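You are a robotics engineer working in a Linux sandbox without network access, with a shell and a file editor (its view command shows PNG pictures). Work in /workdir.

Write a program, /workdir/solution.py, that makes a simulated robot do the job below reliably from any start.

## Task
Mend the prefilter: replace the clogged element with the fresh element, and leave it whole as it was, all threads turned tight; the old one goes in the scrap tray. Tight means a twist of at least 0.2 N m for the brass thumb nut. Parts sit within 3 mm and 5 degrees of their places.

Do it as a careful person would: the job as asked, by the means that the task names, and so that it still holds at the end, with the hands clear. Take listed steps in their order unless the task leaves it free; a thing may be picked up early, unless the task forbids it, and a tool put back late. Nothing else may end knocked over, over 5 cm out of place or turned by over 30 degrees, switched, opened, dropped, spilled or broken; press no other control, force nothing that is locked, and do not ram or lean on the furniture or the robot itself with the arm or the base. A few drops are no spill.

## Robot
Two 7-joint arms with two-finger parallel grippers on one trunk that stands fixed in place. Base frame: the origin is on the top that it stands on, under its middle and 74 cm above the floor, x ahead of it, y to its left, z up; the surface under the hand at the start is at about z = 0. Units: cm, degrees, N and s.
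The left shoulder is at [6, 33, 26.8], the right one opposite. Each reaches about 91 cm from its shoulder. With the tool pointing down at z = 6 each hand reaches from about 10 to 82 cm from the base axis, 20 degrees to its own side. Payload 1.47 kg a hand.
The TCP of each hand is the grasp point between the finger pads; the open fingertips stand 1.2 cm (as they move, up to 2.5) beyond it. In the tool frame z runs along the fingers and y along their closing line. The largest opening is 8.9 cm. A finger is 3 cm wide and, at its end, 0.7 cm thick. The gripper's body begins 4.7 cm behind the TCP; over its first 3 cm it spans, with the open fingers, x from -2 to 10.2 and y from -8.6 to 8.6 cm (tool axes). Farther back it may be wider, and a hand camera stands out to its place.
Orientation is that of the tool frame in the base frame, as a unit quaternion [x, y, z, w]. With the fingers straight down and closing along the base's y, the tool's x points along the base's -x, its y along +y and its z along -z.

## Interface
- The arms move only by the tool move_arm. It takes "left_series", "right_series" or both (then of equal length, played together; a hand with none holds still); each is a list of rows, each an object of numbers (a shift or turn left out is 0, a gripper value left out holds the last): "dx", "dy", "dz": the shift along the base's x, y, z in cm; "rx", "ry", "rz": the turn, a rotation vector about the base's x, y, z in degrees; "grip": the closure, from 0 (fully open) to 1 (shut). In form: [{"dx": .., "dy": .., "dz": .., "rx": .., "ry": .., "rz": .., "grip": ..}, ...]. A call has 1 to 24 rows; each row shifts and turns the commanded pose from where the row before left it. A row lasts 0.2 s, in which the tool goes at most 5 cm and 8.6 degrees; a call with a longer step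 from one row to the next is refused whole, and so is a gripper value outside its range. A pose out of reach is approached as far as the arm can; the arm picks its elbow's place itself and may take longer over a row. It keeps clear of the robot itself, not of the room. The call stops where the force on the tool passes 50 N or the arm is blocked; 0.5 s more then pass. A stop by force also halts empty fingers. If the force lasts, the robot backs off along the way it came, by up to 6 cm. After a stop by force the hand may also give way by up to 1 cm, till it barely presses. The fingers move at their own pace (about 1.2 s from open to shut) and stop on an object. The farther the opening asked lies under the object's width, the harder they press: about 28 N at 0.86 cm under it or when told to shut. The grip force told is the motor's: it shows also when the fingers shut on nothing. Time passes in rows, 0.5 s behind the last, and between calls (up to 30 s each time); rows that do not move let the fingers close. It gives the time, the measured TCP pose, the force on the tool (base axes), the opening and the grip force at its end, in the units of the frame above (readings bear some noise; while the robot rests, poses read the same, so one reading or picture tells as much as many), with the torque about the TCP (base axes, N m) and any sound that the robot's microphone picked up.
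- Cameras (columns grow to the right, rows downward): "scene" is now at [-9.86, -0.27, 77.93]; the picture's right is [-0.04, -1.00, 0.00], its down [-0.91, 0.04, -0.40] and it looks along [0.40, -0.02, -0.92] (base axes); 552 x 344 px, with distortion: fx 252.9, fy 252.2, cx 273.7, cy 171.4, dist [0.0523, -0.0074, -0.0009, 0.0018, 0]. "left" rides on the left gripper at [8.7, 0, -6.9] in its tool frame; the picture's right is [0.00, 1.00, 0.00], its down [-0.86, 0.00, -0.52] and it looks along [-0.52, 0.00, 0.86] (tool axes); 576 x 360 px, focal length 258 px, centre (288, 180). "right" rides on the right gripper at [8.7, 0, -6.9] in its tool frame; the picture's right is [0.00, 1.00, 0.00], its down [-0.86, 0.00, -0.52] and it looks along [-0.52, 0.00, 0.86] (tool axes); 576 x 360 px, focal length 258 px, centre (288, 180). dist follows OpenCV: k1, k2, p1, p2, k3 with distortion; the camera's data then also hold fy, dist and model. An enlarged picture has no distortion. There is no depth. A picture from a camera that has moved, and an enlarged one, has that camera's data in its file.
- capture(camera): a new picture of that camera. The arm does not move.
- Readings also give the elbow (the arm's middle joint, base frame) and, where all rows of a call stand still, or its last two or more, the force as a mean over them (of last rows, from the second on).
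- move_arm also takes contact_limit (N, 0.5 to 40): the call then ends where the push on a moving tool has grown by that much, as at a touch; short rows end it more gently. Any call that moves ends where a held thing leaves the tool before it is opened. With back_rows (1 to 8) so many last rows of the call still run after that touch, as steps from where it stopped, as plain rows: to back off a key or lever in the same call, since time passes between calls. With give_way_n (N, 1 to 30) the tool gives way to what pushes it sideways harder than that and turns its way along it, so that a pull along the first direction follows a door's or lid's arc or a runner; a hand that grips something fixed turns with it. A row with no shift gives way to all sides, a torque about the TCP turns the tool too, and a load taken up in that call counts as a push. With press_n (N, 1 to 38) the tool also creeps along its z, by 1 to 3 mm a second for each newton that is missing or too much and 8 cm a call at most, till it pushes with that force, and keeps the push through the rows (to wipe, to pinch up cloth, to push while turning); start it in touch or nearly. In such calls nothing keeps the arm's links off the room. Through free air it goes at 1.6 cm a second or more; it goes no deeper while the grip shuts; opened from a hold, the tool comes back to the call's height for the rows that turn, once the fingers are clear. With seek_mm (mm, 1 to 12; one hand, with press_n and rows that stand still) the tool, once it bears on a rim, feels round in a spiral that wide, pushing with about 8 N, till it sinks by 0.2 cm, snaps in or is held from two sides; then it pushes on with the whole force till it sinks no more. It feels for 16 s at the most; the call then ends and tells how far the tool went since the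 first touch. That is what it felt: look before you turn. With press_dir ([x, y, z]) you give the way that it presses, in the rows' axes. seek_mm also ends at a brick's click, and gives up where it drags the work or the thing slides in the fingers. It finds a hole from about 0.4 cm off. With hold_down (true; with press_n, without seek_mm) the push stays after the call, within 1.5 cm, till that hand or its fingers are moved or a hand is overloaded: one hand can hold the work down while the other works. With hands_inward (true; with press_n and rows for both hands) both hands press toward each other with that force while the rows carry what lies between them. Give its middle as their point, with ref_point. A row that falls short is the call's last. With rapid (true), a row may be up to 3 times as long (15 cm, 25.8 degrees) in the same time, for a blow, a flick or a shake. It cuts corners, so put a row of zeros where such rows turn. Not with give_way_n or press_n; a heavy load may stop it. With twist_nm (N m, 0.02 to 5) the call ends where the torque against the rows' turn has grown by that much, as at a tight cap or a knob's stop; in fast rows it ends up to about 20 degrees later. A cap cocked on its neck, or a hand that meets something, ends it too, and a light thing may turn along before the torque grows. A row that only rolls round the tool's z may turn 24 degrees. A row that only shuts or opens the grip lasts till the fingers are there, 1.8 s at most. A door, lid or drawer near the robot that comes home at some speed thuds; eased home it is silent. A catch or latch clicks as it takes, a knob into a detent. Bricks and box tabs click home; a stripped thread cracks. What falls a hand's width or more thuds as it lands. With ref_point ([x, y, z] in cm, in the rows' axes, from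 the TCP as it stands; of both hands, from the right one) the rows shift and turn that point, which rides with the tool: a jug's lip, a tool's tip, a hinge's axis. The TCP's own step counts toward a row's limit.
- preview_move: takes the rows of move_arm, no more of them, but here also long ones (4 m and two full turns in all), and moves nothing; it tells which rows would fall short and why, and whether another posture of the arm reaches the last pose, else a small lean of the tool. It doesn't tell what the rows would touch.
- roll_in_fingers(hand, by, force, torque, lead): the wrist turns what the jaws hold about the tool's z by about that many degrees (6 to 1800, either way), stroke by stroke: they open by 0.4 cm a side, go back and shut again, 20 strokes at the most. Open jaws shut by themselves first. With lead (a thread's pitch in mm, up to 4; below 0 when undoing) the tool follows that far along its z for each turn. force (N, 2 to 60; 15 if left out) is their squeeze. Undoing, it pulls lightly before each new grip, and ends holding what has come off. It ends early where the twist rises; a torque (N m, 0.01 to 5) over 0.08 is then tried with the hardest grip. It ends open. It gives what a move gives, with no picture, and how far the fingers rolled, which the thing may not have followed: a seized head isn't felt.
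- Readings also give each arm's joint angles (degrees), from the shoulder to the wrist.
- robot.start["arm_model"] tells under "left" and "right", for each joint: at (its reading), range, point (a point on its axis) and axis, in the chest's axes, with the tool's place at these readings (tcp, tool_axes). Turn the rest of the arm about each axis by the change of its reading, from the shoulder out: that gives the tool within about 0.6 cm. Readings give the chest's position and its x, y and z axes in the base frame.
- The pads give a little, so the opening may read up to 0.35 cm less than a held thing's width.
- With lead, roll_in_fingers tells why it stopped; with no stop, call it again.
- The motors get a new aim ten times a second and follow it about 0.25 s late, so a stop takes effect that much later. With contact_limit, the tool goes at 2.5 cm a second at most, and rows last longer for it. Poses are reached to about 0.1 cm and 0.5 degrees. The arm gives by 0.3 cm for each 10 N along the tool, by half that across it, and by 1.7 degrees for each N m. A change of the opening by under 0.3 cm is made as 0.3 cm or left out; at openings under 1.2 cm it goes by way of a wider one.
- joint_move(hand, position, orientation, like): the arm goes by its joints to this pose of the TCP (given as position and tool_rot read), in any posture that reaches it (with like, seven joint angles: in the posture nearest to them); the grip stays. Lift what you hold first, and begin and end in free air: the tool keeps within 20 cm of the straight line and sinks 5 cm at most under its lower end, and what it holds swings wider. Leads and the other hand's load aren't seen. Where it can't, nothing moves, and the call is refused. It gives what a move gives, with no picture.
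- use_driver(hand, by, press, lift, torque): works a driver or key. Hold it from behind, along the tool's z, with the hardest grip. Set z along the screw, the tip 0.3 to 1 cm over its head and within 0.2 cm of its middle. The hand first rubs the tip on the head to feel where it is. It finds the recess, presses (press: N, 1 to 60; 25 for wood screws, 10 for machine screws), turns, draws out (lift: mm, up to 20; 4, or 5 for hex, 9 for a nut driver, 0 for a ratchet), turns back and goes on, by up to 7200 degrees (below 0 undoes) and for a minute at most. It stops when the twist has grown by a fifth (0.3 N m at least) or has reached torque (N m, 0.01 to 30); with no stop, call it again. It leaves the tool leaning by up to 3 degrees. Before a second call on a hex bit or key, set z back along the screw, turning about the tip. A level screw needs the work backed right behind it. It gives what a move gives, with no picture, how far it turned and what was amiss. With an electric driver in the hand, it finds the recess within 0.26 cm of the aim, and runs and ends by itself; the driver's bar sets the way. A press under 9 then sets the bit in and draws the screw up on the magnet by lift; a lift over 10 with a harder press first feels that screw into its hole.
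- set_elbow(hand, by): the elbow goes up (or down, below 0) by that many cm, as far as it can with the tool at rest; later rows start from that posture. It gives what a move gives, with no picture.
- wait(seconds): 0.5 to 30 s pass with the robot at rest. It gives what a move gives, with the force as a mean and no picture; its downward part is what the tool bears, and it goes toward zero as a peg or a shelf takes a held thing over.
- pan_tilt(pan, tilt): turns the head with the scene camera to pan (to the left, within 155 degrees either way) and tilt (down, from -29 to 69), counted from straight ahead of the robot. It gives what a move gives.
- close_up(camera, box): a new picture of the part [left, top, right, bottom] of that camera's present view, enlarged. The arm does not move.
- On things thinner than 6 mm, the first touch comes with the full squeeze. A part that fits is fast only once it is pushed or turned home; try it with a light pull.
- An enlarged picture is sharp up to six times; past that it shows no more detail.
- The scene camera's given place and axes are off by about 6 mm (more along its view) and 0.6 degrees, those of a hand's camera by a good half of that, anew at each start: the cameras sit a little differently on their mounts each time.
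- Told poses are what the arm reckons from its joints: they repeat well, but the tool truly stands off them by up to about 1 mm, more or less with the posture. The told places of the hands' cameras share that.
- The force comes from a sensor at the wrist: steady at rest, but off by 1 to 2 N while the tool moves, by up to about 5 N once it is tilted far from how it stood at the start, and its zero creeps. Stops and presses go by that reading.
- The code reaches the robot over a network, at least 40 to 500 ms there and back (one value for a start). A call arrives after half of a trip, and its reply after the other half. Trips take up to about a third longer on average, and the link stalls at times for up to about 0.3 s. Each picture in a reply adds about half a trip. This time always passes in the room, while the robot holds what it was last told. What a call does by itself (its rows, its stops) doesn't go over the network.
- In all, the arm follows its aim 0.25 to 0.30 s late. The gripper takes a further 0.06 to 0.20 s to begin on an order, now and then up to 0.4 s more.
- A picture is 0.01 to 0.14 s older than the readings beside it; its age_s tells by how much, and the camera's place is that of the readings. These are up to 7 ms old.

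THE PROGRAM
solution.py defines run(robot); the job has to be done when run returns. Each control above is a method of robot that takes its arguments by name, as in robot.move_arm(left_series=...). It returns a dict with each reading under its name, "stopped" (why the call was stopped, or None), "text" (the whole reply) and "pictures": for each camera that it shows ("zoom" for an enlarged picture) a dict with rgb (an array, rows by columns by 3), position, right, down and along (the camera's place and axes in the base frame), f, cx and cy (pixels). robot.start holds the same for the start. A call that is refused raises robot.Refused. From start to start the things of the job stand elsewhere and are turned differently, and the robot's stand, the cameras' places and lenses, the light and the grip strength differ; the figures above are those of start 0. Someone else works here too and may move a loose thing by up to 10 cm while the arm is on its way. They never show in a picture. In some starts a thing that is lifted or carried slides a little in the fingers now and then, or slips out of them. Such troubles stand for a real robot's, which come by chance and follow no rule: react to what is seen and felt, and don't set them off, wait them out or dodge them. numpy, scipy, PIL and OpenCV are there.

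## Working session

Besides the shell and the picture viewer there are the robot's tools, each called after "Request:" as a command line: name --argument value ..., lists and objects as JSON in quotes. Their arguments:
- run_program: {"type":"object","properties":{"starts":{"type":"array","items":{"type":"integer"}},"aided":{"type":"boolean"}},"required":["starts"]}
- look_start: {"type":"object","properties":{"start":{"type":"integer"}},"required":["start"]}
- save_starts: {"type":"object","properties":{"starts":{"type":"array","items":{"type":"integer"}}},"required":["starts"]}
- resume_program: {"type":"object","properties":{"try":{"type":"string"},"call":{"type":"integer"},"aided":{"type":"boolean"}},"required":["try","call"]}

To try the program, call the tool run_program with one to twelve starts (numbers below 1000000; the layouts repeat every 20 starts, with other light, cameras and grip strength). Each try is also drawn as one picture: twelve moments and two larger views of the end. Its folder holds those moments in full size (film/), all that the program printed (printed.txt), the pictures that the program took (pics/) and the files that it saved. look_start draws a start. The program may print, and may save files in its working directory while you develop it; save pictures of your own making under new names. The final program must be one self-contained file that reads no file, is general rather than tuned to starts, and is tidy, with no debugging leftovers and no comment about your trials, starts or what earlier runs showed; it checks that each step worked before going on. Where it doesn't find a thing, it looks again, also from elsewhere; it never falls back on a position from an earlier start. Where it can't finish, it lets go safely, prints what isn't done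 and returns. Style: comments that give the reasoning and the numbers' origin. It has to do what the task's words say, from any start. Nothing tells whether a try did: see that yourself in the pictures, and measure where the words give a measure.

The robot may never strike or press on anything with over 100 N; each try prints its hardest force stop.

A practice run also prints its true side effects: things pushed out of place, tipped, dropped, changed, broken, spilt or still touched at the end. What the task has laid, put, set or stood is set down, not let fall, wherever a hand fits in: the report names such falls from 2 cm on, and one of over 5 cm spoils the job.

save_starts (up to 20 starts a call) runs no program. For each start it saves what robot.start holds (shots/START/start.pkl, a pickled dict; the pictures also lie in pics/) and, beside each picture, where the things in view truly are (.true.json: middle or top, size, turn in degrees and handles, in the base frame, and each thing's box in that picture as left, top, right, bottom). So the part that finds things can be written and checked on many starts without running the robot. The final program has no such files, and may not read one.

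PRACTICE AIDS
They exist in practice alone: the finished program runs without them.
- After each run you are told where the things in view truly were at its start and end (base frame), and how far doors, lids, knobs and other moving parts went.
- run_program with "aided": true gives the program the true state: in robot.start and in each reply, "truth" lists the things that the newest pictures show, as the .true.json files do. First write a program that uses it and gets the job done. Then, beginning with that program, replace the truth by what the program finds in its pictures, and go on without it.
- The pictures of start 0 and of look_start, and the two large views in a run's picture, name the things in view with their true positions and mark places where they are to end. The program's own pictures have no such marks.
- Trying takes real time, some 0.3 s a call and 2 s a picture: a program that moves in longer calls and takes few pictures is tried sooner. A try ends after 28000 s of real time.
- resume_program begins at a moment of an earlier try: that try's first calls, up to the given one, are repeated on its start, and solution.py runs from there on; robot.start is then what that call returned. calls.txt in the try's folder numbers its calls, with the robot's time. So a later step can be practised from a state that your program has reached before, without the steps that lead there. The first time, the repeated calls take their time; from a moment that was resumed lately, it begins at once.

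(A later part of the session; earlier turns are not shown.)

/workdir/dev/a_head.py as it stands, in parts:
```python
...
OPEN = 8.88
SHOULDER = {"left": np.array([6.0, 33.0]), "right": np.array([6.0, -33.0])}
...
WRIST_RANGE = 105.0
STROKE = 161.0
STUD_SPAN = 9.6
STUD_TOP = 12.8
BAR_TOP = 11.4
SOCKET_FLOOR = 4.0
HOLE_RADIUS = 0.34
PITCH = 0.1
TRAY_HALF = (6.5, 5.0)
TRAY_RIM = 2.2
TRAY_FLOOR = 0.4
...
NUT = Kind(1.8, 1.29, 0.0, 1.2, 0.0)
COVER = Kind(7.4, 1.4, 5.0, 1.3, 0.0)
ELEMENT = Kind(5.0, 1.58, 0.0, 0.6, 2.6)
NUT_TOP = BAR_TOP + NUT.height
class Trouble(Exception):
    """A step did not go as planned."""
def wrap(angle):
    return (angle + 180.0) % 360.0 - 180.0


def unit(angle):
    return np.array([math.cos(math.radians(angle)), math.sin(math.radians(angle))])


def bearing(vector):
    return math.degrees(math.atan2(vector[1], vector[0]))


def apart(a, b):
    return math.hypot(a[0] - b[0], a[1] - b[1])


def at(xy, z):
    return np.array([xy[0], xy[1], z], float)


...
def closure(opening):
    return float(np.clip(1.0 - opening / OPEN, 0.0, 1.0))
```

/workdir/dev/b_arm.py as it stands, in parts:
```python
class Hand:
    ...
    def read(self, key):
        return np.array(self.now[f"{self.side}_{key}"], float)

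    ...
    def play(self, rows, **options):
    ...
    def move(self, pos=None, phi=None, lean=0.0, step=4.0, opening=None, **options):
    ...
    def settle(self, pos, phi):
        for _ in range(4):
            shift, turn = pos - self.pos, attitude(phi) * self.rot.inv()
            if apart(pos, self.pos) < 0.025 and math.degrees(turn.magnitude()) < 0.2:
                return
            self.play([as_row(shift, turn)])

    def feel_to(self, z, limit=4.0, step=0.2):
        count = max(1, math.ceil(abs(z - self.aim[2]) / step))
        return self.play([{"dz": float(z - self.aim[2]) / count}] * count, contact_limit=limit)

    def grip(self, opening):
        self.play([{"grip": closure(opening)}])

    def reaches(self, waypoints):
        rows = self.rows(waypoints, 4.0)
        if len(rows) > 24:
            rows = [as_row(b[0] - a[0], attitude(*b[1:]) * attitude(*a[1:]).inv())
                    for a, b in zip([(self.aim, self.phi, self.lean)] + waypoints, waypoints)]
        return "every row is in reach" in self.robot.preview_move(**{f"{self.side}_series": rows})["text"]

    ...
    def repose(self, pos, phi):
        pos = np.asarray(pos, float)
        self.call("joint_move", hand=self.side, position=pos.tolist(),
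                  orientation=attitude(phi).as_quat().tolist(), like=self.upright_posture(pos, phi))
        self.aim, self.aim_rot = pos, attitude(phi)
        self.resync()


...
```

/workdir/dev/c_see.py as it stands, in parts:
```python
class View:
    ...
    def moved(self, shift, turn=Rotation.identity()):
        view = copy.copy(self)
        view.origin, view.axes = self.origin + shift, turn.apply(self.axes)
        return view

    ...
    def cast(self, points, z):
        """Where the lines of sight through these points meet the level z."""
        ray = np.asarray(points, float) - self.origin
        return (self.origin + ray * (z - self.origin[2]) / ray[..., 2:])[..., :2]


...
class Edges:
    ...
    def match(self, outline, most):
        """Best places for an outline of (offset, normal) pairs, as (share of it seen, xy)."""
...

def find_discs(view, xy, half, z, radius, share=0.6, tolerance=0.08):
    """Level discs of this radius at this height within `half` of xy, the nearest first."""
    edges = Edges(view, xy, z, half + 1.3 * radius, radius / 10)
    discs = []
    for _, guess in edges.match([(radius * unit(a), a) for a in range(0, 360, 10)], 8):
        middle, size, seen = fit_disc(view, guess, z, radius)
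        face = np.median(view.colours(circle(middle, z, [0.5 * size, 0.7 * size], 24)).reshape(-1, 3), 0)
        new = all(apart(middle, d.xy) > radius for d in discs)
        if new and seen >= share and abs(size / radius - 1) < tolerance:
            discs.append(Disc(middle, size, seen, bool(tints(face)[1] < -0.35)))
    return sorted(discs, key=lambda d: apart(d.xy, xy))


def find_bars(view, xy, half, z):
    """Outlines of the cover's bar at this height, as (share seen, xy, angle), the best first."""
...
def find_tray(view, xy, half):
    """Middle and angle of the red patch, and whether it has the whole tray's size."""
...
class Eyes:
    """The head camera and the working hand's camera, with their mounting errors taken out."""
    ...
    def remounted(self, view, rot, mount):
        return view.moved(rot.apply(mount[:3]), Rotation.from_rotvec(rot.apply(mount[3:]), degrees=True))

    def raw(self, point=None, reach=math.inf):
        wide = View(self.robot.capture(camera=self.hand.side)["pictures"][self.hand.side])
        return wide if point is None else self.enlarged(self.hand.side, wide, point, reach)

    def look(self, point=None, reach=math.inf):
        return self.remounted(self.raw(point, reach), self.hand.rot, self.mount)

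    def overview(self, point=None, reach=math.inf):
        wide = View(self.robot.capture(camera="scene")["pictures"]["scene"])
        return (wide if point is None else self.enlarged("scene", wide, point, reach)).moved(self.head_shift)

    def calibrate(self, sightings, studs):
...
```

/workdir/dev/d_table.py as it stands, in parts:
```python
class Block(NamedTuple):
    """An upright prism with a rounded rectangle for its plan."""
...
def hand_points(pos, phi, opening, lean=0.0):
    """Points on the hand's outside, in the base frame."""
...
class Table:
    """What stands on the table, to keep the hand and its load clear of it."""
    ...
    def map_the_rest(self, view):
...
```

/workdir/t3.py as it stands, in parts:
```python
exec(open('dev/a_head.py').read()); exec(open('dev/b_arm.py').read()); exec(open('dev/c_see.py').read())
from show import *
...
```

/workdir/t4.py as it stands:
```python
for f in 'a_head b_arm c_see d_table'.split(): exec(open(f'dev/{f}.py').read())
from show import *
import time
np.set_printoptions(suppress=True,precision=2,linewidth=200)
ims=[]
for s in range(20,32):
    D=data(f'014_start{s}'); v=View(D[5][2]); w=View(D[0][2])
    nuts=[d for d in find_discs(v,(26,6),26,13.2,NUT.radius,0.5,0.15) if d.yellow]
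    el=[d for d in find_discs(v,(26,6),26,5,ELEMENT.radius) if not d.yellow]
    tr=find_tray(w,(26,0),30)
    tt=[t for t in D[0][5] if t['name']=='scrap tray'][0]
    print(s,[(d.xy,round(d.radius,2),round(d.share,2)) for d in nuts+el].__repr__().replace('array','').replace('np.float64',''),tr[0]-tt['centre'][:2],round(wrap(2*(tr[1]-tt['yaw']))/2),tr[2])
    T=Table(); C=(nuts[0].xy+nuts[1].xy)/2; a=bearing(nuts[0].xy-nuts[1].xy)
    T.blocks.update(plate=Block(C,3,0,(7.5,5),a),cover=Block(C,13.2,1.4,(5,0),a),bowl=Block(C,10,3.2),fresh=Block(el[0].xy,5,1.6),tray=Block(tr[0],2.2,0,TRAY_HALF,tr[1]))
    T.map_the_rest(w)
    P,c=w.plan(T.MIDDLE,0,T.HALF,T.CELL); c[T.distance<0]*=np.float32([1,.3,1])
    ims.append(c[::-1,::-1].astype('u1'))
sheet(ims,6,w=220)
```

View /workdir/pics/m.png

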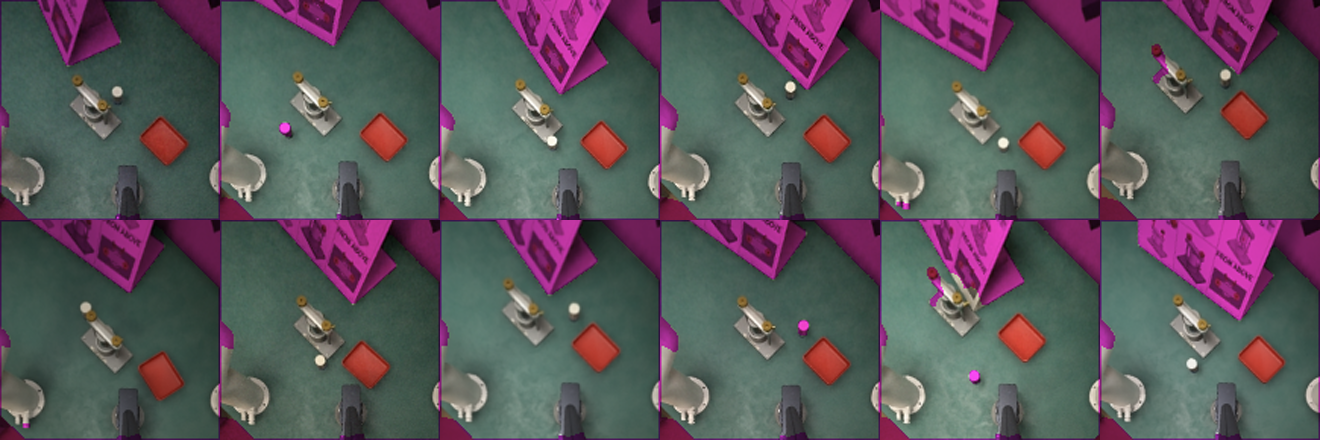

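```bash
cd /workdir; python3 - <<'EOF'
s=open('dev/c_see.py').read()
s=s.replace('''    for _, guess in edges.match([(radius * unit(a), a) for a in range(0, 360, 10)], 8):
        middle''','''    for votes, guess in edges.match([(radius * unit(a), a) for a in range(0, 360, 10)], 8):
        if votes < share:
            break
        middle''')
s=s.replace("share=0.6, tolerance=0.08","share=0.62, tolerance=0.08").replace("if new and seen >= share and","if new and seen >= 0.8 * share and")
open('dev/c_see.py','w').write(s)
EOF
cat > dev/e_job.py <<'EOF'
class Thing:
    """A loose part, and where it was last known to stand."""

    def __init__(self, name, kind, xy, foot, angle=0.0):
        self.name, self.kind, self.xy, self.foot, self.angle = name, kind, np.array(xy, float), foot, angle

    top = property(lambda self: self.foot + self.kind.height)
    grip_z = property(lambda self: self.top + self.kind.above)

    def block(self):
        return Block(self.xy, self.top, self.kind.radius, (self.kind.half_length, 0.0), self.angle)


class Job:
    def __init__(self, robot):
        self.robot, self.hand = robot, Hand(robot, "right")
        self.eyes, self.table = Eyes(robot, self.hand), Table()
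        self.load = None

    def note(self, thing):
        self.table.blocks[thing.name] = thing.block()

    # ---- finding things

    def clear_view(self):
        idle = Hand(self.robot, "left")
        idle.move([36, 48, 36], idle.phi + (-70 if idle.joints[6] > 0 else 90))
        idle.repose([11, 82, 32], 85)
        idle.repose([-22, 78, 32], 122)
        self.hand.move(self.hand.pos + [0, 0, 3], 135)
        self.stand_aside()
        self.robot.pan_tilt(pan=8, tilt=62)

    def stand_aside(self):
        self.hand.move([20, -20, 40], 90)
        self.hand.repose(self.hand.aim, 90)

    def survey(self):
        eyes = self.eyes
        wide, close = eyes.overview(), eyes.overview(at((24, 4), 0), 26)
        nuts = [d.xy for d in find_discs(close, (26, 6), 26, NUT_TOP, NUT.radius, tolerance=0.12) if d.yellow]
        pairs = [(a, b) for a in nuts for b in nuts if a.sum() < b.sum() and abs(apart(a, b) - STUD_SPAN) < 0.6]
        if not pairs:
            raise Trouble("the filter is not in sight")
        self.studs = list(pairs[0])
        rough = np.mean(self.studs, 0)
        self.measure_studs()
        shift = at(self.centre - rough, 0)
        eyes.head_shift = shift
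        wide, close = wide.moved(shift), close.moved(shift)
        self.nuts = [Thing(f"nut {k + 1}", NUT, stud, BAR_TOP) for k, stud in enumerate(self.studs)]
        self.cover = Thing("cover", COVER, self.centre, SOCKET_FLOOR, self.axis)
        self.old = Thing("clogged element", ELEMENT, self.centre, SOCKET_FLOOR)
        caps = [d.xy for d in find_discs(close, self.centre, 28, ELEMENT.height, ELEMENT.radius) if not d.yellow]
        self.fresh = Thing("fresh element", ELEMENT, caps[0], 0.0)
        for thing in (*self.nuts, self.cover, self.old, self.fresh):
            self.note(thing)
        middle, angle, _ = find_tray(wide, Table.MIDDLE, Table.HALF)
        self.table.blocks.update(
            tray=Block(middle, TRAY_RIM, 0.0, TRAY_HALF, angle),
            plate=Block(self.centre, 2.8, 0.0, (7.5, 4.8), self.axis), socket=Block(self.centre, 5.0, 3.2),
            **{f"stud {k + 1}": Block(stud, STUD_TOP, 0.5) for k, stud in enumerate(self.studs)})
        self.table.map_the_rest(wide)

    def measure_studs(self):
        hand, eyes = self.hand, self.eyes
        centre = np.mean(self.studs, 0)
        phi = hand.outward(centre)
        hand.move(at(centre, 36), phi + 60, opening=OPEN)
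        hand.move(at(centre, 24))
        hand.repose(hand.aim, phi + 60)
        sightings = []

        def sight(index, half):
            view = eyes.raw(at(self.studs[index], NUT_TOP), NUT.radius + half + 0.4)
            discs = find_discs(eyes.remounted(view, hand.rot, eyes.mount), self.studs[index], half, NUT_TOP,
                               NUT.radius, 0.5, 0.15)
            if discs:
                true = eyes.remounted(view, hand.rot, eyes.mount)
                ray = (at(discs[0].xy, NUT_TOP) - true.origin) @ true.axes.T @ view.axes
                sightings.append((index, view, hand.rot, view.cast(view.origin + ray, NUT_TOP)))
            LOG("sight", index, discs[:1])

        for turn in (60, -30):
            hand.move(phi=phi + turn)
            sight(0, 3.0), sight(1, 3.0)
        self.studs, error = eyes.calibrate(sightings, self.studs)
        LOG("studs", self.studs, error, eyes.mount)
        for index, turns in ((0, (-55, 25, 105)), (1, (105, 25, -55))):
            for turn in turns:
                hand.move(at(self.studs[index], 18.0), phi + turn)
                sight(index, 0.8)
        self.studs, error = eyes.calibrate(sightings, self.studs)
        LOG("studs", self.studs, error, eyes.mount, apart(*self.studs))
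        self.centre, self.axis = np.mean(self.studs, 0), bearing(self.studs[1] - self.studs[0])

    # ---- getting about

    def opening(self, thing):
        return 2 * thing.kind.radius + 1.8

    def roll_choices(self, xy, angle=None):
        outward = self.hand.outward(xy)
        if angle is None:
            return list(outward + np.arange(-WRIST_RANGE, WRIST_RANGE + 1, 15.0))
        turns = [wrap(angle + flip - outward) for flip in (0, 180)]
        return [outward + turn for turn in turns if abs(turn) <= WRIST_RANGE]

    def route(self, xy, phi, z_end):
        hand = self.hand
        hang = self.load.kind.height + self.load.kind.above if self.load else 2.5
        start, phi0 = hand.aim, hand.phi
        for z in NUT_TOP + 1.6 + max(hang, 2.5) + np.array([0, 3, 6, 9]):
            path = [hand_points(at(start[:2] + s * (xy - start[:2]), z), phi0 + s * (phi - phi0), hand.width)
                    for s in np.linspace(0, 1, 12)]
            if self.table.room(np.vstack(path), but=("mast", "left", "right")) > 1.0:
                break
        up, over, end = (at(start, max(z, start[2])), phi0, 0.0), (at(xy, max(z, z_end)), phi, 0.0), (at(xy, z_end), phi, 0.0)
        for middle in ([], [(up[0], phi, 0.0)], [(over[0], phi0, 0.0)]):
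            way = [up, *middle, over]
            if all(abs(w[1] - hand.outward(w[0])) < WRIST_RANGE + 12 for w in middle) and hand.reaches(way + [end]):
                return way
        return None

    def go_over(self, xy, z, opening, phis, but=()):
        """Bring the hand over xy, rolled so that it will have most room when down at z."""
        hand = self.hand
        room = lambda phi: self.table.room(hand_points(at(xy, z), phi, opening), but)
        for phi in sorted(phis, key=lambda p: -min(room(p), 3.0) + 0.002 * abs(p - hand.phi)):
            way = self.route(np.asarray(xy), phi, z)
            if way:
                LOG("go_over", xy, "phi", phi, "room", room(phi), "z", way[-1][0][2], len(way))
                for pos, roll, _ in way:
                    if np.linalg.norm(pos - hand.aim) > 0.1 or abs(roll - hand.phi) > 0.5:
                        hand.move(pos, roll, step=3.0)
                return phi
        raise Trouble("a place is out of reach")

    def free_spot(self, thing):
        kind = thing.kind
        grid = [thing.xy + [x, y] for x in np.arange(-24, 25, 1.5) for y in np.arange(-24, 25, 1.5)]
        spots = []
        for xy in grid:
            outline = Thing("", kind, xy, 0.0, thing.angle).block().outline()
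            gap = self.table.room(np.c_[outline, np.zeros(len(outline))], but=(thing.name,))
            near_robot = max(0, 23 - apart(xy, SHOULDER["left"])) + max(0, 18 - apart(xy, (0, 0)))
            spots.append((apart(xy, thing.xy) - 4 * min(gap, 5.5) + 2 * near_robot, tuple(xy)))
        return np.array(min(spots)[1])

    # ---- handling

    def see(self, thing, half):
        """Look for the thing round its last place; note where it stands."""
        kind = thing.kind
        view = self.eyes.look(at(thing.xy, thing.top), half + kind.radius + kind.half_length)
        if kind is COVER:
            bars = find_bars(view, thing.xy, half, thing.top)
            LOG("bars", bars[:2])
            if not bars or bars[0][0] < 0.55:
                return False
            _, xy, angle = bars[0]
            thing.xy, thing.angle = xy, thing.angle + wrap(2 * (angle - thing.angle)) / 2
            holes = self.holes(thing.xy, thing.angle, thing.top, 0.7) if half < 3 else None
            if holes:
                thing.xy, thing.angle = np.mean(holes, 0), bearing(holes[1] - holes[0])
        else:
            others = [t.xy for t in (*self.nuts, self.old, self.fresh) if t is not thing]
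            discs = [d for d in find_discs(view, thing.xy, half, thing.top, kind.radius, 0.62 if half > 3 else 0.5)
                     if (kind is NUT or d.yellow == (thing is self.old)) and all(apart(d.xy, o) > 1.5 for o in others)]
            LOG("discs", discs[:2])
            if not discs:
                return False
            thing.xy = discs[0].xy
        self.note(thing)
        return True

    def holes(self, xy, angle, z, half):
        found = []
        for end in (-1, 1):
            guess = xy + end * STUD_SPAN / 2 * unit(angle)
            view = self.eyes.look(at(guess, z), half + 0.8)
            found += find_discs(view, guess, half, z, HOLE_RADIUS, 0.5, 0.2)[:1]
        LOG("holes", found)
        return [d.xy for d in found] if len(found) == 2 else None

    def take(self, thing, phi):
        hand, kind = self.hand, thing.kind
        hand.move(at(thing.xy, thing.top + 3.2), phi, opening=self.opening(thing))
        hand.settle(at(thing.xy, thing.top + 3.2), phi)
        if hand.feel_to(thing.grip_z, 6.0, 0.35):
            raise Trouble("something is in the fingers' way")
        hand.grip(kind.squeeze)
        LOG("grip", thing.name, hand.width, hand.force, hand.read("finger_force"))
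        if abs(hand.width - 2 * kind.radius) > 0.3:
            raise Trouble("the fingers missed it")
        self.load = thing
        del self.table.blocks[thing.name]

    def fetch(self, thing):
        hand = self.hand
        for _ in range(4):
            known = thing.xy, thing.angle
            phis = self.roll_choices(thing.xy, thing.angle if thing.kind is COVER else None)
            phi = self.go_over(thing.xy, thing.grip_z, self.opening(thing), phis, but=(thing.name,))
            hand.grip(OPEN)
            if not self.see(thing, 12.0):
                raise Trouble("not in sight")
            if apart(known[0], thing.xy) > 1.5 or abs(known[1] - thing.angle) > 8:
                continue
            hand.move(at(thing.xy, thing.top + 4.8), opening=self.opening(thing) + 1.0)
            if self.see(thing, 1.5):
                if thing.kind is COVER:
                    phi += wrap(2 * (thing.angle - phi)) / 2
                return self.take(thing, phi)
        raise Trouble("not in sight")

    def in_hand(self):
        """How far the load's middle lies from the tool's axis."""
        hand, thing = self.hand, self.load
        top = hand.pos[2] - thing.kind.above
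        if thing.kind is COVER:
            holes = self.holes(hand.pos[:2], hand.phi, top, 0.7)
            middle = np.mean(holes, 0) if holes else None
        else:
            view = self.eyes.look(at(hand.pos, top), 2.8)
            discs = find_discs(view, hand.pos[:2], 1.0, top, thing.kind.radius, 0.3, 0.15)
            LOG("held", discs[:1])
            middle = discs[0].xy if discs else None
        offset = None if middle is None else middle - hand.pos[:2]
        LOG("in_hand", thing.name, offset if offset is None else np.array([offset @ unit(hand.phi), offset @ unit(hand.phi + 90)]))
        return offset

    def release(self, xy, foot):
        hand, thing = self.hand, self.load
        hand.grip(self.opening(thing))
        thing.xy, thing.foot, self.load = np.array(xy[:2]), foot, None
        self.note(thing)
        hand.move(at(hand.aim, thing.top + 4.8), step=1.5)

    def set_down(self, xy, floor=0.0, but=()):
        hand, thing = self.hand, self.load
        z = floor + thing.kind.height + thing.kind.above
        phis = [hand.phi] if thing.kind is COVER else self.roll_choices(xy)
        self.go_over(xy, z, self.opening(thing), phis, but)
        hand.move(at(xy, z + 1.6), step=3.0)
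        touched = hand.feel_to(z - 0.6, 3.0)
        LOG("set_down", thing.name, touched, hand.pos[2] - z, hand.force)
        self.release(hand.pos, floor)

    def insert(self, xy, foot, phis, start):
        hand, thing = self.hand, self.load
        z = foot + thing.kind.height + thing.kind.above
        phi = self.go_over(xy, z, self.opening(thing), phis, but=[t.name for t in (self.cover, self.fresh)] + ["socket", "plate"])
        offset = self.in_hand()
        aim = xy - (0 if offset is None else offset)
        hand.move(at(aim, z + start), step=2.0)
        hand.settle(at(aim, z + start), phi)
        MARK("insert " + thing.name)
        touched = hand.feel_to(z - 0.4, 5.0)
        LOG("insert", thing.name, touched, hand.pos - at(aim, z), hand.force)
        return hand.pos[2] - z

    # ---- threads

    def sweep(self, stud):
        outward = self.hand.outward(stud)
        room = lambda phi: self.table.room(hand_points(at(stud, NUT_TOP + NUT.above), phi, 3.6),
                                           but=("nut 1", "nut 2", "stud 1", "stud 2", "cover"))
        starts = outward + np.arange(-WRIST_RANGE, WRIST_RANGE - STROKE + 1, 7.0)
        return max(starts, key=lambda s: min(3.0, *(room(s + t) for t in range(0, 170, 20))) - 0.002 * abs(s + STROKE / 2 - outward))

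    def roll(self, angle, lead=True):
        count = math.ceil(abs(angle) / 23.01)
        return [{"rz": angle / count, "dz": lead * PITCH * angle / count / 360}] * count

    def regrip(self, pos, phi):
        hand = self.hand
        hand.play([{"grip": closure(3.6)}] + self.roll(phi - hand.phi, False))
        hand.settle(pos, phi)
        return hand.force[2]

    def unscrew(self, nut):
        hand, first = self.hand, self.sweep(nut.xy)
        self.go_over(nut.xy, nut.grip_z, 3.6, [first], but=(nut.name, "cover"))
        hand.move(at(nut.xy, nut.top + 3.2), opening=3.6)
        if hand.feel_to(nut.grip_z, 6.0, 0.35):
            raise Trouble("something is in the fingers' way")
        hand.settle(at(nut.xy, nut.grip_z), first)
        unloaded, pulls = hand.force[2], []
        for stroke in range(24):
            hand.play([{"grip": 1.0}] + self.roll(STROKE) + [{"dz": 0.25}, {}, {}, {}])
            pulls.append(hand.force[2] - unloaded)
            if hand.force[2] - unloaded > -2.5 and not hand.feel_to(STUD_TOP + 3.6, 6.0):
                break
            hand.play([{"dz": -0.25}])
            unloaded = self.regrip(at(nut.xy, nut.grip_z + min((stroke + 1) * PITCH * STROKE / 360, 0.9)), first)
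        LOG("unscrew", first, stroke + 1, np.array(pulls), hand.width, hand.joints)
        self.load = nut
        del self.table.blocks[nut.name]

    def screw(self, stud):
        hand, nut = self.hand, self.load
        last = self.sweep(stud)
        first = last + STROKE
        high = self.insert(stud, BAR_TOP, [first], 2.2)
        z = NUT_TOP + NUT.above
        hand.play([{"dz": -0.08}] + self.roll(-STROKE))
        LOG("first turn", hand.pos[2] - z, hand.force)
        self.load = None
        twists = []
        for stroke in range(24):
            self.regrip(at(stud, z + max(0.0, high - (stroke + 1) * PITCH * STROKE / 360)), first)
            hand.grip(0.0)
            if hand.play(self.roll(-STROKE), twist_nm=0.2):
                twists.append((stroke, round(first - hand.phi)))
                if len(twists) == 2:
                    break
        for _ in range(2):
            self.regrip(at(stud, z), first)
            hand.play([{"grip": 1.0}] + self.roll(-STROKE + 40, False))
            torques = []
            for _ in range(10):
                hand.play([{"rz": -3.0}])
                torques.append(hand.read("ft_torque")[2])
            LOG("tight", twists, np.array(torques), TRUE("nut", stud))
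        self.load = nut
        self.release(stud, BAR_TOP)

    def do(self):
        hand = self.hand
        self.clear_view()
        self.survey()
        for nut in self.nuts:
            self.unscrew(nut)
            self.in_hand()
            self.set_down(self.free_spot(nut))
        MARK("cover")
        phi = self.go_over(self.centre, self.cover.grip_z, self.opening(self.cover), self.roll_choices(self.centre, self.axis), but=("cover",))
        self.take(self.cover, phi)
        LOG("lift", hand.feel_to(self.cover.grip_z + 3.5, 12.0, 0.4))
        self.in_hand()
        self.set_down(self.free_spot(self.cover))
        MARK("old")
        phi = self.go_over(self.centre, self.old.grip_z, self.opening(self.old), self.roll_choices(self.centre), but=(self.old.name,))
        self.take(self.old, phi)
        LOG("lift", hand.feel_to(self.old.grip_z + 3.0, 12.0, 0.4))
        self.in_hand()
        tray = self.table.blocks["tray"]
        self.go_over(tray.xy, 6.0, self.opening(self.old), self.roll_choices(tray.xy), but=("tray",))
        LOG("tray", tray.xy, find_tray(self.eyes.look(), tray.xy, 20))
        self.set_down(tray.xy, TRAY_FLOOR, but=("tray",))
        MARK("fresh")
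        self.fetch(self.fresh)
        self.insert(self.centre, SOCKET_FLOOR, self.roll_choices(self.centre), 3.0)
        self.release(self.centre, SOCKET_FLOOR)
        MARK("cover back")
        self.fetch(self.cover)
        self.insert(self.centre, SOCKET_FLOOR, self.roll_choices(self.centre, self.axis), 6.0)
        self.release(self.centre, SOCKET_FLOOR)
        for nut, stud in zip(self.nuts, self.studs):
            MARK("nut back")
            self.fetch(nut)
            self.screw(stud)
        hand.move(at(hand.aim, 26))
        self.eyes.look()


def run(robot):
    Job(robot).do()
EOF
cat > dev/z_debug.py <<'EOF'


# ======== development only ========
import pickle
np.set_printoptions(suppress=True, precision=2, linewidth=220)
_LOG, _DATA, _STATE = [], [], {"calls": 0, "truth": {}, "time": 0}
def _fmt(a):
    if isinstance(a, (float, np.floating)): return f"{a:.2f}"
    if isinstance(a, np.ndarray): return "[" + " ".join(_fmt(float(x)) for x in a.ravel()) + "]"
    if isinstance(a, (list, tuple)): return "(" + " ".join(_fmt(x) for x in a) + ")"
    return str(a)[:150]
def LOG(*a):
    _LOG.append(f"{_STATE['calls']:4d} {_STATE['time']:6.1f} " + " ".join(_fmt(x) for x in a))
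def MARK(t): LOG("MARK", t)
def TRUE(name, xy):
    r = _STATE["robot"].capture(camera="right")
    c = [t for t in r.get("truth", []) if name in t["name"] and "centre" in t]
    if not c: return None
    t = min(c, key=lambda t: apart(t["centre"], xy)); return (t["centre"], t["yaw"], t["tilt"])
class _Spy:
    def __init__(self, robot): self._r, self.start, self.Refused = robot, robot.start, robot.Refused; self._last = robot.start
    def __getattr__(self, name):
        def f(**k):
            _STATE["calls"] += 1
            r = getattr(self._r, name)(**k)
            _STATE["time"] = r.get("time", _STATE["time"])
            if "right_position" in r: self._last = r
            if name in ("capture", "close_up"):
                if name == "capture": _STATE["truth"] = r.get("truth", [])
                for cam, p in r["pictures"].items():
                    q = dict(p); q["rgb"] = cv2.imencode(".jpg", p["rgb"][..., ::-1], [cv2.IMWRITE_JPEG_QUALITY, 97, cv2.IMWRITE_JPEG_SAMPLING_FACTOR, cv2.IMWRITE_JPEG_SAMPLING_FACTOR_444])[1]
                    _DATA.append((_STATE["calls"], k["camera"] + ("zoom" if cam == "zoom" else ""), q, self._last["right_position"], self._last["right_tool_rot"], _STATE["truth"], self._last["right_gripper_width"]))
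            elif name != "preview_move":
                e = [l for l in r["text"].split("\n") if not l.startswith(("left", "right_", "right joints", "chest", "head", "time")) or "out of reach" in l]
                e = [l for l in e if "amount asked" not in l]
                if e: LOG("   !", name, " | ".join(l[:130] for l in e))
            return r
        return f
_run = run
def run(robot):
    import traceback
    spy = _STATE["robot"] = _Spy(robot)
    try:
        _run(spy)
    except Exception:
        LOG(traceback.format_exc()[-600:].replace("\n", " / ")); print(traceback.format_exc()[-400:])
    open("log.txt", "w").write("\n".join(_LOG) + "\n")
    pickle.dump(_DATA, open("data.pkl", "wb"))
EOF
cat > build.sh <<'EOF'
#!/bin/sh
cat dev/a_head.py dev/b_arm.py dev/c_see.py dev/d_table.py dev/e_job.py $1 dev/z_debug.py > solution.py; python3 -m py_compile solution.py
EOF
chmod +x build.sh; ./build.sh; python3 t4.py | cut -c1-150
```

```text
20 [(([23.03,  7.17]), (1.32), 0.83), (([29.83, 14.02]), (1.27), 0.68), (([31.11,  3.33]), (1.61), 0.96)] [-0.25  0.25] 0 True
21 [(([23.9 ,  7.04]), (1.3), 0.77), (([30.62, 13.87]), (1.22), 0.69), (([19.96, 19.52]), (1.59), 0.91)] [1.  0.3] 0 True
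22 [(([21.85,  6.58]), (1.29), 0.83), (([28.68, 13.21]), (1.28), 0.71), (([15.94,  5.01]), (1.59), 0.97)] [-1.55  0.25] 0 True
23 [(([23.61,  5.89]), (1.29), 0.8), (([30.36, 12.56]), (1.26), 0.77), (([32.64, -0.71]), (1.58), 0.89)] [ 0.5 -0.8] 0 True
24 [(([21.45,  7.45]), (1.29), 0.86), (([28.07, 14.21]), (1.21), 0.71), (([15.35,  1.49]), (1.59), 0.99)] [-1.75  0.85] 0 True
25 [(([30.01, 12.62]), (1.25), 0.52), (([31.28, 13.11]), (1.28), 0.77), (([38.14, 19.82]), (1.25), 0.6), (([36.36,  0.79]), (1.59), 0.92)] [ 0.95 -0.5
26 [(([25.66, 10.27]), (1.32), 0.81), (([18.73,  3.36]), (1.33), 0.87), (([32.51, 13.09]), (1.58), 0.79)] [-1.17 -0.04] 0 True
27 [(([22.97,  6.1 ]), (1.3), 0.77), (([29.58, 12.87]), (1.2), 0.68), (([16.18,  8.63]), (1.6), 0.96)] [-0.05 -0.8 ] 0 True
28 [(([26.21,  9.24]), (1.19), 0.44), (([27.47,  9.69]), (1.3), 0.72), (([34.35, 16.46]), (1.24), 0.66), (([32.09, -1.92]), (1.63), 0.9)] [ 0.45 -0.75
29 [(([22.79,  5.94]), (1.29), 0.8), (([29.49, 12.58]), (1.22), 0.72), (([26.93, -4.76]), (1.58), 0.91)] [-0.3 -0.6] 0 True
30 [(([29.19, 13.63]), (1.24), 0.6), (([30.52, 14.13]), (1.32), 0.79), (([37.36, 20.94]), (1.24), 0.78), (([11.38, 10.45]), (1.62), 0.97)] [0.1 0.2] 0
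31 [(([23.26,  7.21]), (1.27), 0.89), (([29.94, 13.84]), (1.25), 0.77), (([15.13, 11.2 ]), (1.58), 0.96)] [0.2 1. ] 0 True
```

Request:
run_program --starts '[0,3,10]' --aided true

```text
start 0: the program ran to its end; ended at 1034 s after 664 calls; force stops 0; side effects: none; picture: runs/019_start0/film.png
truly, at the start (base frame, cm): fresh element middle [31.3, 3.0, 2.5], turned 113.0 degrees; filter cover middle [26.5, 10.2, 7.7], turned -135.0 degrees; brass thumb nut middle [29.9, 13.6, 12.3], turned -135.0 degrees; brass thumb nut middle [23.1, 6.9, 12.3], turned -135.0 degrees; clogged element middle [26.5, 10.2, 6.5], turned -135.0 degrees; scrap top [17.3, -11.7, 0.4], turned -135.0 degrees; leaflet middle [65.2, 19.3, 13.3], turned -156.0 degrees; scrap tray middle [17.3, -11.7, 1.1], turned -135.0 degrees
truly, at the end (base frame, cm): fresh element middle [26.5, 10.3, 6.5], turned -162.0 degrees; filter cover middle [26.6, 10.3, 7.7], turned -136.0 degrees; brass thumb nut middle [29.9, 13.6, 12.4], turned 6.0 degrees; brass thumb nut middle [23.1, 6.8, 12.3], turned 172.0 degrees; clogged element middle [17.4, -11.4, 2.9], turned -138.0 degrees; scrap top [17.3, -11.7, 0.4], turned -135.0 degrees; scrap tray middle [17.3, -11.7, 1.1], turned -135.0 degrees; leaflet middle [65.2, 19.3, 13.3], turned -156.0 degrees

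start 3: the program ran to its end; ended at 47 s after 45 calls; force stops 0; side effects: sf nut is still touched; picture: runs/019_start3/film.png
truly, at the start (base frame, cm): fresh element middle [32.2, 0.4, 2.5], turned -172.0 degrees; filter cover middle [26.5, 10.2, 7.7], turned -135.0 degrees; brass thumb nut middle [29.9, 13.6, 12.3], turned -135.0 degrees; brass thumb nut middle [23.1, 6.9, 12.3], turned -135.0 degrees; clogged element middle [26.5, 10.2, 6.5], turned -135.0 degrees; scrap top [17.3, -11.7, 0.4], turned -135.0 degrees; leaflet middle [55.4, 2.8, 13.3], turned -135.0 degrees; scrap tray middle [17.3, -11.7, 1.1], turned -135.0 degrees
truly, at the end (base frame, cm): fresh element middle [32.2, 0.4, 2.5], turned -172.0 degrees; filter cover middle [26.5, 10.2, 7.7], turned -135.0 degrees; brass thumb nut middle [29.9, 13.6, 12.3], turned -135.0 degrees; brass thumb nut middle [23.1, 6.9, 12.3], turned -135.0 degrees; clogged element middle [26.5, 10.2, 6.5], turned -135.0 degrees; scrap top [17.3, -11.7, 0.4], turned -135.0 degrees; scrap tray middle [17.3, -11.7, 1.1], turned -135.0 degrees; leaflet middle [55.4, 2.8, 13.3], turned -135.0 degrees
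st recent call last):
  File "solution.py", line 876, in run
    _run(spy)
    ~~~~^^^^^
  File "solution.py", line 832, in run
    Job(robot).do()
    ~~~~~~~~~~~~~^^
  File "solution.py", line 797, in do
    self.unscrew(nut)
    ~~~~~~~~~~~~^^^^^
  File "solution.py", line 750, in unscrew
    raise Trouble("something is in the fingers' way")
<run_path>.Trouble: something is in the fingers' way

start 10: the program ran to its end; ended at 238 s after 154 calls; force stops 0; side effects: none; picture: runs/019_start10/film.png
truly, at the start (base frame, cm): fresh element middle [11.3, 10.2, 2.5], turned 146.0 degrees; filter cover middle [33.6, 17.3, 7.7], turned -135.0 degrees; brass thumb nut middle [37.0, 20.7, 12.3], turned -135.0 degrees; brass thumb nut middle [30.2, 13.9, 12.3], turned -135.0 degrees; clogged element middle [33.6, 17.3, 6.5], turned -135.0 degrees; scrap top [24.4, -4.6, 0.4], turned -135.0 degrees; leaflet middle [56.4, 13.6, 13.3], turned -149.0 degrees; scrap tray middle [24.4, -4.6, 1.1], turned -135.0 degrees
truly, at the end (base frame, cm): fresh element middle [11.3, 10.2, 2.5], turned 146.0 degrees; filter cover middle [33.6, 17.3, 7.7], turned -135.0 degrees; brass thumb nut middle [37.0, 20.7, 12.3], turned -135.0 degrees; brass thumb nut middle [21.4, 9.4, 0.9], turned 6.0 degrees; clogged element middle [33.6, 17.3, 6.5], turned -135.0 degrees; scrap top [24.4, -4.6, 0.4], turned -135.0 degrees; scrap tray middle [24.4, -4.6, 1.1], turned -135.0 degrees; leaflet middle [56.4, 13.6, 13.3], turned -149.0 degrees
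olution.py", line 797, in do
    self.unscrew(nut)
    ~~~~~~~~~~~~^^^^^
  File "solution.py", line 747, in unscrew
    self.go_over(nut.xy, nut.grip_z, 3.6, [first], but=(nut.name, "cover"))
    ~~~~~~~~~~~~^^^^^^^^^^^^^^^^^^^^^^^^^^^^^^^^^^^^^^^^^^^^^^^^^^^^^^^^^^^
  File "solution.py", line 600, in go_over
    raise Trouble("a place is out of reach")
<run_path>.Trouble: a place is out of reach
```

```bash
cd /workdir; cat runs/019_start0/log.txt | grep -v sight | cut -c1-210; echo; grep -v "sight" runs/019_start3/log.txt | cut -c1-200| head; echo;  grep -v "sight" runs/019_start10/log.txt | cut -c1-200 | head -12
```

```text
  23   31.4 studs ([23.18 6.72] [29.91 13.48]) 0.00 [-0.07 -0.02 -0.03 0.09 0.01 0.00]
  41   54.1 studs ([23.14 6.70] [29.92 13.48]) 0.01 [-0.00 0.01 -0.10 0.15 -0.08 0.11] 9.59
  42   54.1 go_over [23.14 6.70] phi -17.35 room 1.30 z 17.30 2
 138  230.7 unscrew -17.35 14 [-3.90 -6.40 -5.00 -3.30 -4.20 -6.80 -5.90 -4.10 -6.60 -4.30 -4.60 -5.90 -5.00 -0.60] 2.52 [35.60 -3.10 30.90 130.90 1.60 51.80 -78.30]
 140  230.7 held (([23.10 6.46] 1.25 1.00 True))
 140  230.7 in_hand nut 1 [-0.07 0.15]
 141  230.7 go_over [30.64 -5.30] phi 93.34 room 3.11 z 17.80 2
 145  240.9    ! move_arm stopped in row 11 (right hand): the force on the tool changed by as much as was asked; the commanded pose now lies on the row's li
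 145  240.9 set_down nut 1 stopped in row 11 (right hand): the force on the tool changed by as much as was asked; the commanded pose now lies on the row's line, as far along as  0.07 [0.60 0.00 0.60]
 148  243.8 go_over [29.92 13.48] phi -21.23 room 1.30 z 17.30 2
 246  426.0 unscrew -21.23 14 [-5.30 -4.50 -4.30 -5.40 -5.10 -5.60 -6.40 -5.80 -5.30 -2.70 -6.50 -6.50 -7.10 -1.10] 2.52 [14.10 21.40 53.90 110.40 -20.50 58.00 -62.60]
 248  426.0 held (([29.87 13.35] 1.25 0.98 True))
 248  426.0 in_hand nut 2 [-0.01 0.10]
 249  426.0 go_over [35.92 20.98] phi 46.00 room 3.66 z 17.80 2
 253  437.5    ! move_arm stopped in row 11 (right hand): the force on the tool changed by as much as was asked; the commanded pose now lies on the row's li
 253  437.5 set_down nut 2 stopped in row 11 (right hand): the force on the tool changed by as much as was asked; the commanded pose now lies on the row's line, as far along as  0.11 [0.40 -0.10 -0.10]
 255  440.5 MARK cover
 256  440.5 go_over [26.53 10.09] phi 45.01 room 2.40 z 17.30 2
 265  454.5 grip cover 2.80 [-0.90 0.40 0.20] [27.80]
 266  457.2 lift None
 270  457.2 holes (([23.31 6.64] 0.36 1.00 False) ([30.02 13.35] 0.37 1.00 False))
 270  457.2 in_hand cover [0.09 -0.15]
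 271  457.2 go_over [13.03 13.09] phi 44.81 room 4.70 z 23.50 2
 275  468.1    ! move_arm stopped in row 10 (right hand): the force on the tool changed by as much as was asked; the commanded pose now lies on the row's li
 275  468.1 set_down cover stopped in row 10 (right hand): the force on the tool changed by as much as was asked; the commanded pose now lies on the row's line, as far along as  0.14 [-0.10 -0.50 -1.60]
 277  471.0 MARK old
 278  471.0 go_over [26.53 10.09] phi 49.52 room 3.00 z 17.30 2
 286  483.7 grip clogged element 3.16 [0.10 -0.10 0.20] [15.90]
 287  486.2 lift None
 289  486.2 held (([26.62 10.07] 1.56 0.74 True))
 289  486.2 in_hand clogged element [0.07 -0.11]
 290  486.2 go_over [17.35 -11.45] phi 47.23 room 8.49 z 20.40 2
 293  491.4 tray [17.35 -11.45] ([17.40 -11.80] 45.00 True)
 294  491.4 go_over [17.35 -11.45] phi 47.23 room 8.49 z 20.40 2
 296  497.0    ! move_arm stopped in row 11 (right hand): the force on the tool changed by as much as was asked; the commanded pose now lies on the row's li
 296  497.0 set_down clogged element stopped in row 11 (right hand): the force on the tool changed by as much as was asked; the commanded pose now lies on the row's line, as far along as  0.00 [-0.10 -0.30 0.40
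 298  500.0 MARK fresh
 299  500.0 go_over [31.25 3.08] phi -49.99 room 1.92 z 17.30 2
 304  507.3 discs (([31.32 2.91] 1.61 0.99 False))
 307  509.5 discs (([31.25 2.94] 1.51 0.88 False))
 314  521.3 grip fresh element 3.16 [-0.20 -0.40 0.30] [16.90]
 315  521.3 go_over [26.53 10.09] phi 34.52 room 3.00 z 20.40 2
 319  527.0 held (([26.49 9.85] 1.49 0.99 False))
 319  527.0 in_hand fresh element [-0.17 -0.23]
 324  534.3 MARK insert fresh element
 325  538.7    ! move_arm stopped in row 17 (right hand): the force on the tool changed by as much as was asked; the commanded pose now lies on the row's li
 325  538.7 insert fresh element stopped in row 17 (right hand): the force on the tool changed by as much as was asked; the commanded pose now lies on the row's line, as far along as  [0.02 0.01 0.03] [-0.10 -0
 327  541.7 MARK cover back
 328  541.7 go_over [12.97 13.07] phi 45.01 room 4.74 z 17.30 2
 332  546.9 bars ((0.75 [13.01 13.11] 44) (0.63 [13.01 12.97] 48))
 335  549.3 bars ((0.51 [9.13 15.95] 40) (0.47 [9.55 19.59] 44))
 336  549.3 go_over [13.01 13.11] phi 44.00 room 4.72 z 17.30 2
 340  554.9 bars ((0.79 [9.27 19.31] 44) (0.79 [9.27 19.45] 48))
 341  554.9 go_over [9.27 19.31] phi 44.00 room 0.63 z 17.30 2
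 344  559.0 bars ((0.66 [9.31 19.49] 44) (0.65 [9.17 19.49] 48))
 347  561.4 bars ((0.66 [9.21 19.39] 48) (0.64 [9.21 19.39] 44))
 351  561.4 holes (([5.98 15.93] 0.37 1.00 False) ([12.64 22.82] 0.37 1.00 False))
 358  574.4 grip cover 2.80 [-0.40 -0.20 0.40] [27.80]
 359  574.4 go_over [26.53 10.09] phi 45.01 room 3.68 z 23.50 2
 365  579.0 holes (([23.27 6.64] 0.37 1.00 False) ([30.04 13.42] 0.37 1.00 False))
 365  579.0 in_hand cover [-0.00 -0.15]
 370  586.8 MARK insert cover
 372  594.9    ! move_arm stopped in row 8 (right hand): the force on the tool changed by as much as was asked; the commanded pose now lies on the row's lin
 372  594.9 insert cover stopped in row 8 (right hand): the force on the tool changed by as much as was asked; the commanded pose now lies on the row's line, as far along as t [-0.01 -0.02 0.06] [-0.10 -0.20 -1
 374  598.0 MARK nut back
 375  598.0 go_over [30.56 -5.29] phi 48.45 room 4.05 z 17.30 2
 380  603.4 discs (([30.57 -5.43] 1.33 0.97 True))
 383  605.9 discs (([30.57 -5.50] 1.30 0.99 True))
 390  616.9 grip nut 1 2.60 [-0.20 -0.20 0.10] [27.50]
 391  616.9 go_over [23.14 6.70] phi 143.65 room 1.69 z 17.80 2
 395  622.7 held (([22.99 6.55] 1.28 0.98 True))
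 395  622.7 in_hand nut 1 [-0.07 0.16]
 400  629.2 MARK insert nut 1
 401  632.0    ! move_arm stopped in row 10 (right hand): the force on the tool changed by as much as was asked; the commanded pose now lies on the row's li
 401  632.0 insert nut 1 stopped in row 10 (right hand): the force on the tool changed by as much as was asked; the commanded pose now lies on the row's line, as far along as  [0.00 -0.04 0.65] [0.20 -1.00 0.30
 402  634.5 first turn 0.58 [-5.00 -2.80 3.70]
 520  821.7 tight ((13 66) (14 15)) [0.25 0.23 0.23 0.20 0.19 0.16 0.13 0.11 0.09 0.15] ((23.10 6.90 12.30) -174.00 0)
 537  844.0 tight ((13 66) (14 15)) [0.13 0.19 0.25 0.25 0.24 0.26 0.26 0.23 0.22 0.22] ((23.10 6.90 12.30) 170.00 0)
 539  847.8 MARK nut back
 540  847.8 go_over [35.82 20.89] phi 31.04 room 3.67 z 17.30 2
 544  852.3 discs (([35.89 20.76] 1.36 0.98 True))
 547  854.7 discs (([35.82 20.71] 1.30 0.98 True))
 554  865.5 grip nut 2 2.60 [0.10 -0.20 0.90] [27.90]
 555  865.5 go_over [29.92 13.48] phi 139.77 room 1.69 z 17.80 2
 559  871.6 held (([29.84 13.32] 1.29 1.00 True))
 559  871.6 in_hand nut 2 [-0.09 0.10]
 561  874.8 MARK insert nut 2
 562  877.5    ! move_arm stopped in row 10 (right hand): the force on the tool changed by as much as was asked; the commanded pose now lies on the row's li
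 562  877.5 insert nut 2 stopped in row 10 (right hand): the force on the tool changed by as much as was asked; the commanded pose now lies on the row's line, as far along as  [0.03 -0.01 0.66] [0.20 -0.40 1.20
 563  880.1 first turn 0.61 [-1.50 1.50 2.40]
 643 1006.0 tight ((8 42) (9 24)) [0.14 0.13 0.15 0.16 0.16 0.15 0.15 0.19 0.14 0.16] ((29.90 13.60 12.50) 157.00 0)
 660 1027.8 tight ((8 42) (9 24)) [0.22 0.21 0.21 0.20 0.22 0.22 0.20 0.21 0.21 0.19] ((29.90 13.60 12.40) 6.00 0)

  23   25.7 studs ([27.19 11.35] [27.64 11.75]) 0.02 [-8.25 0.07 16.74 -0.01 0.02 -0.00]
  41   41.6 studs ([27.19 11.35] [27.64 11.75]) 0.02 [-8.25 0.07 16.74 -0.01 0.02 -0.00] 0.60
  42   41.6 go_over [27.19 11.35] phi -19.53 room 0.02 z 17.30 2
  45   46.7    ! move_arm stopped in row 6 (right hand): the force on the tool changed by as much as was asked; the commanded pose now lies on the row's lin
  45   46.7 Traceback (most recent call last): /   File "solution.py", line 876, in run /     _run(spy) /     ~~~~^^^^^ /   File "solution.py", line 832, in run /

  23   29.9 studs ([30.32 13.98] [37.01 20.63]) 0.00 [0.17 0.13 0.09 -0.26 0.05 -0.02]
  41   51.1 studs ([30.27 13.89] [37.06 20.68]) 0.01 [0.32 0.02 -0.22 -0.52 0.07 -0.23] 9.60
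  42   51.1 go_over [30.27 13.89] phi -28.36 room 1.30 z 17.30 2
 142  224.0 unscrew -28.36 14 [-4.50 -4.60 -3.90 -4.60 -3.90 -6.20 -4.70 -4.20 -5.00 -5.20 -5.70 -3.60 -3.30 -0.80] 2.56 [63.80 14.60 -1.30 109.30 0.70 56.00 -70.50]
 144  224.0 held (([30.32 13.90] 1.29 0.89 True))
 144  224.0 in_hand nut 1 [-0.08 -0.02]
 145  224.0 go_over [21.27 9.39] phi 175.20 room 3.30 z 17.80 2
 149  233.6    ! move_arm stopped in row 10 (right hand): the force on the tool changed by as much as was asked; the commanded pose now lies on the row's li
 149  233.6 set_down nut 1 stopped in row 10 (right hand): the force on the tool changed by as much as was asked; the commanded pose now lies on the row's line, as far along as  0.00 [-0.30 -0.10 0.60
 154  236.6 Traceback (most recent call last): /   File "solution.py", line 876, in run /     _run(spy) /     ~~~~^^^^^ /   File "solution.py", line 832, in run /
```

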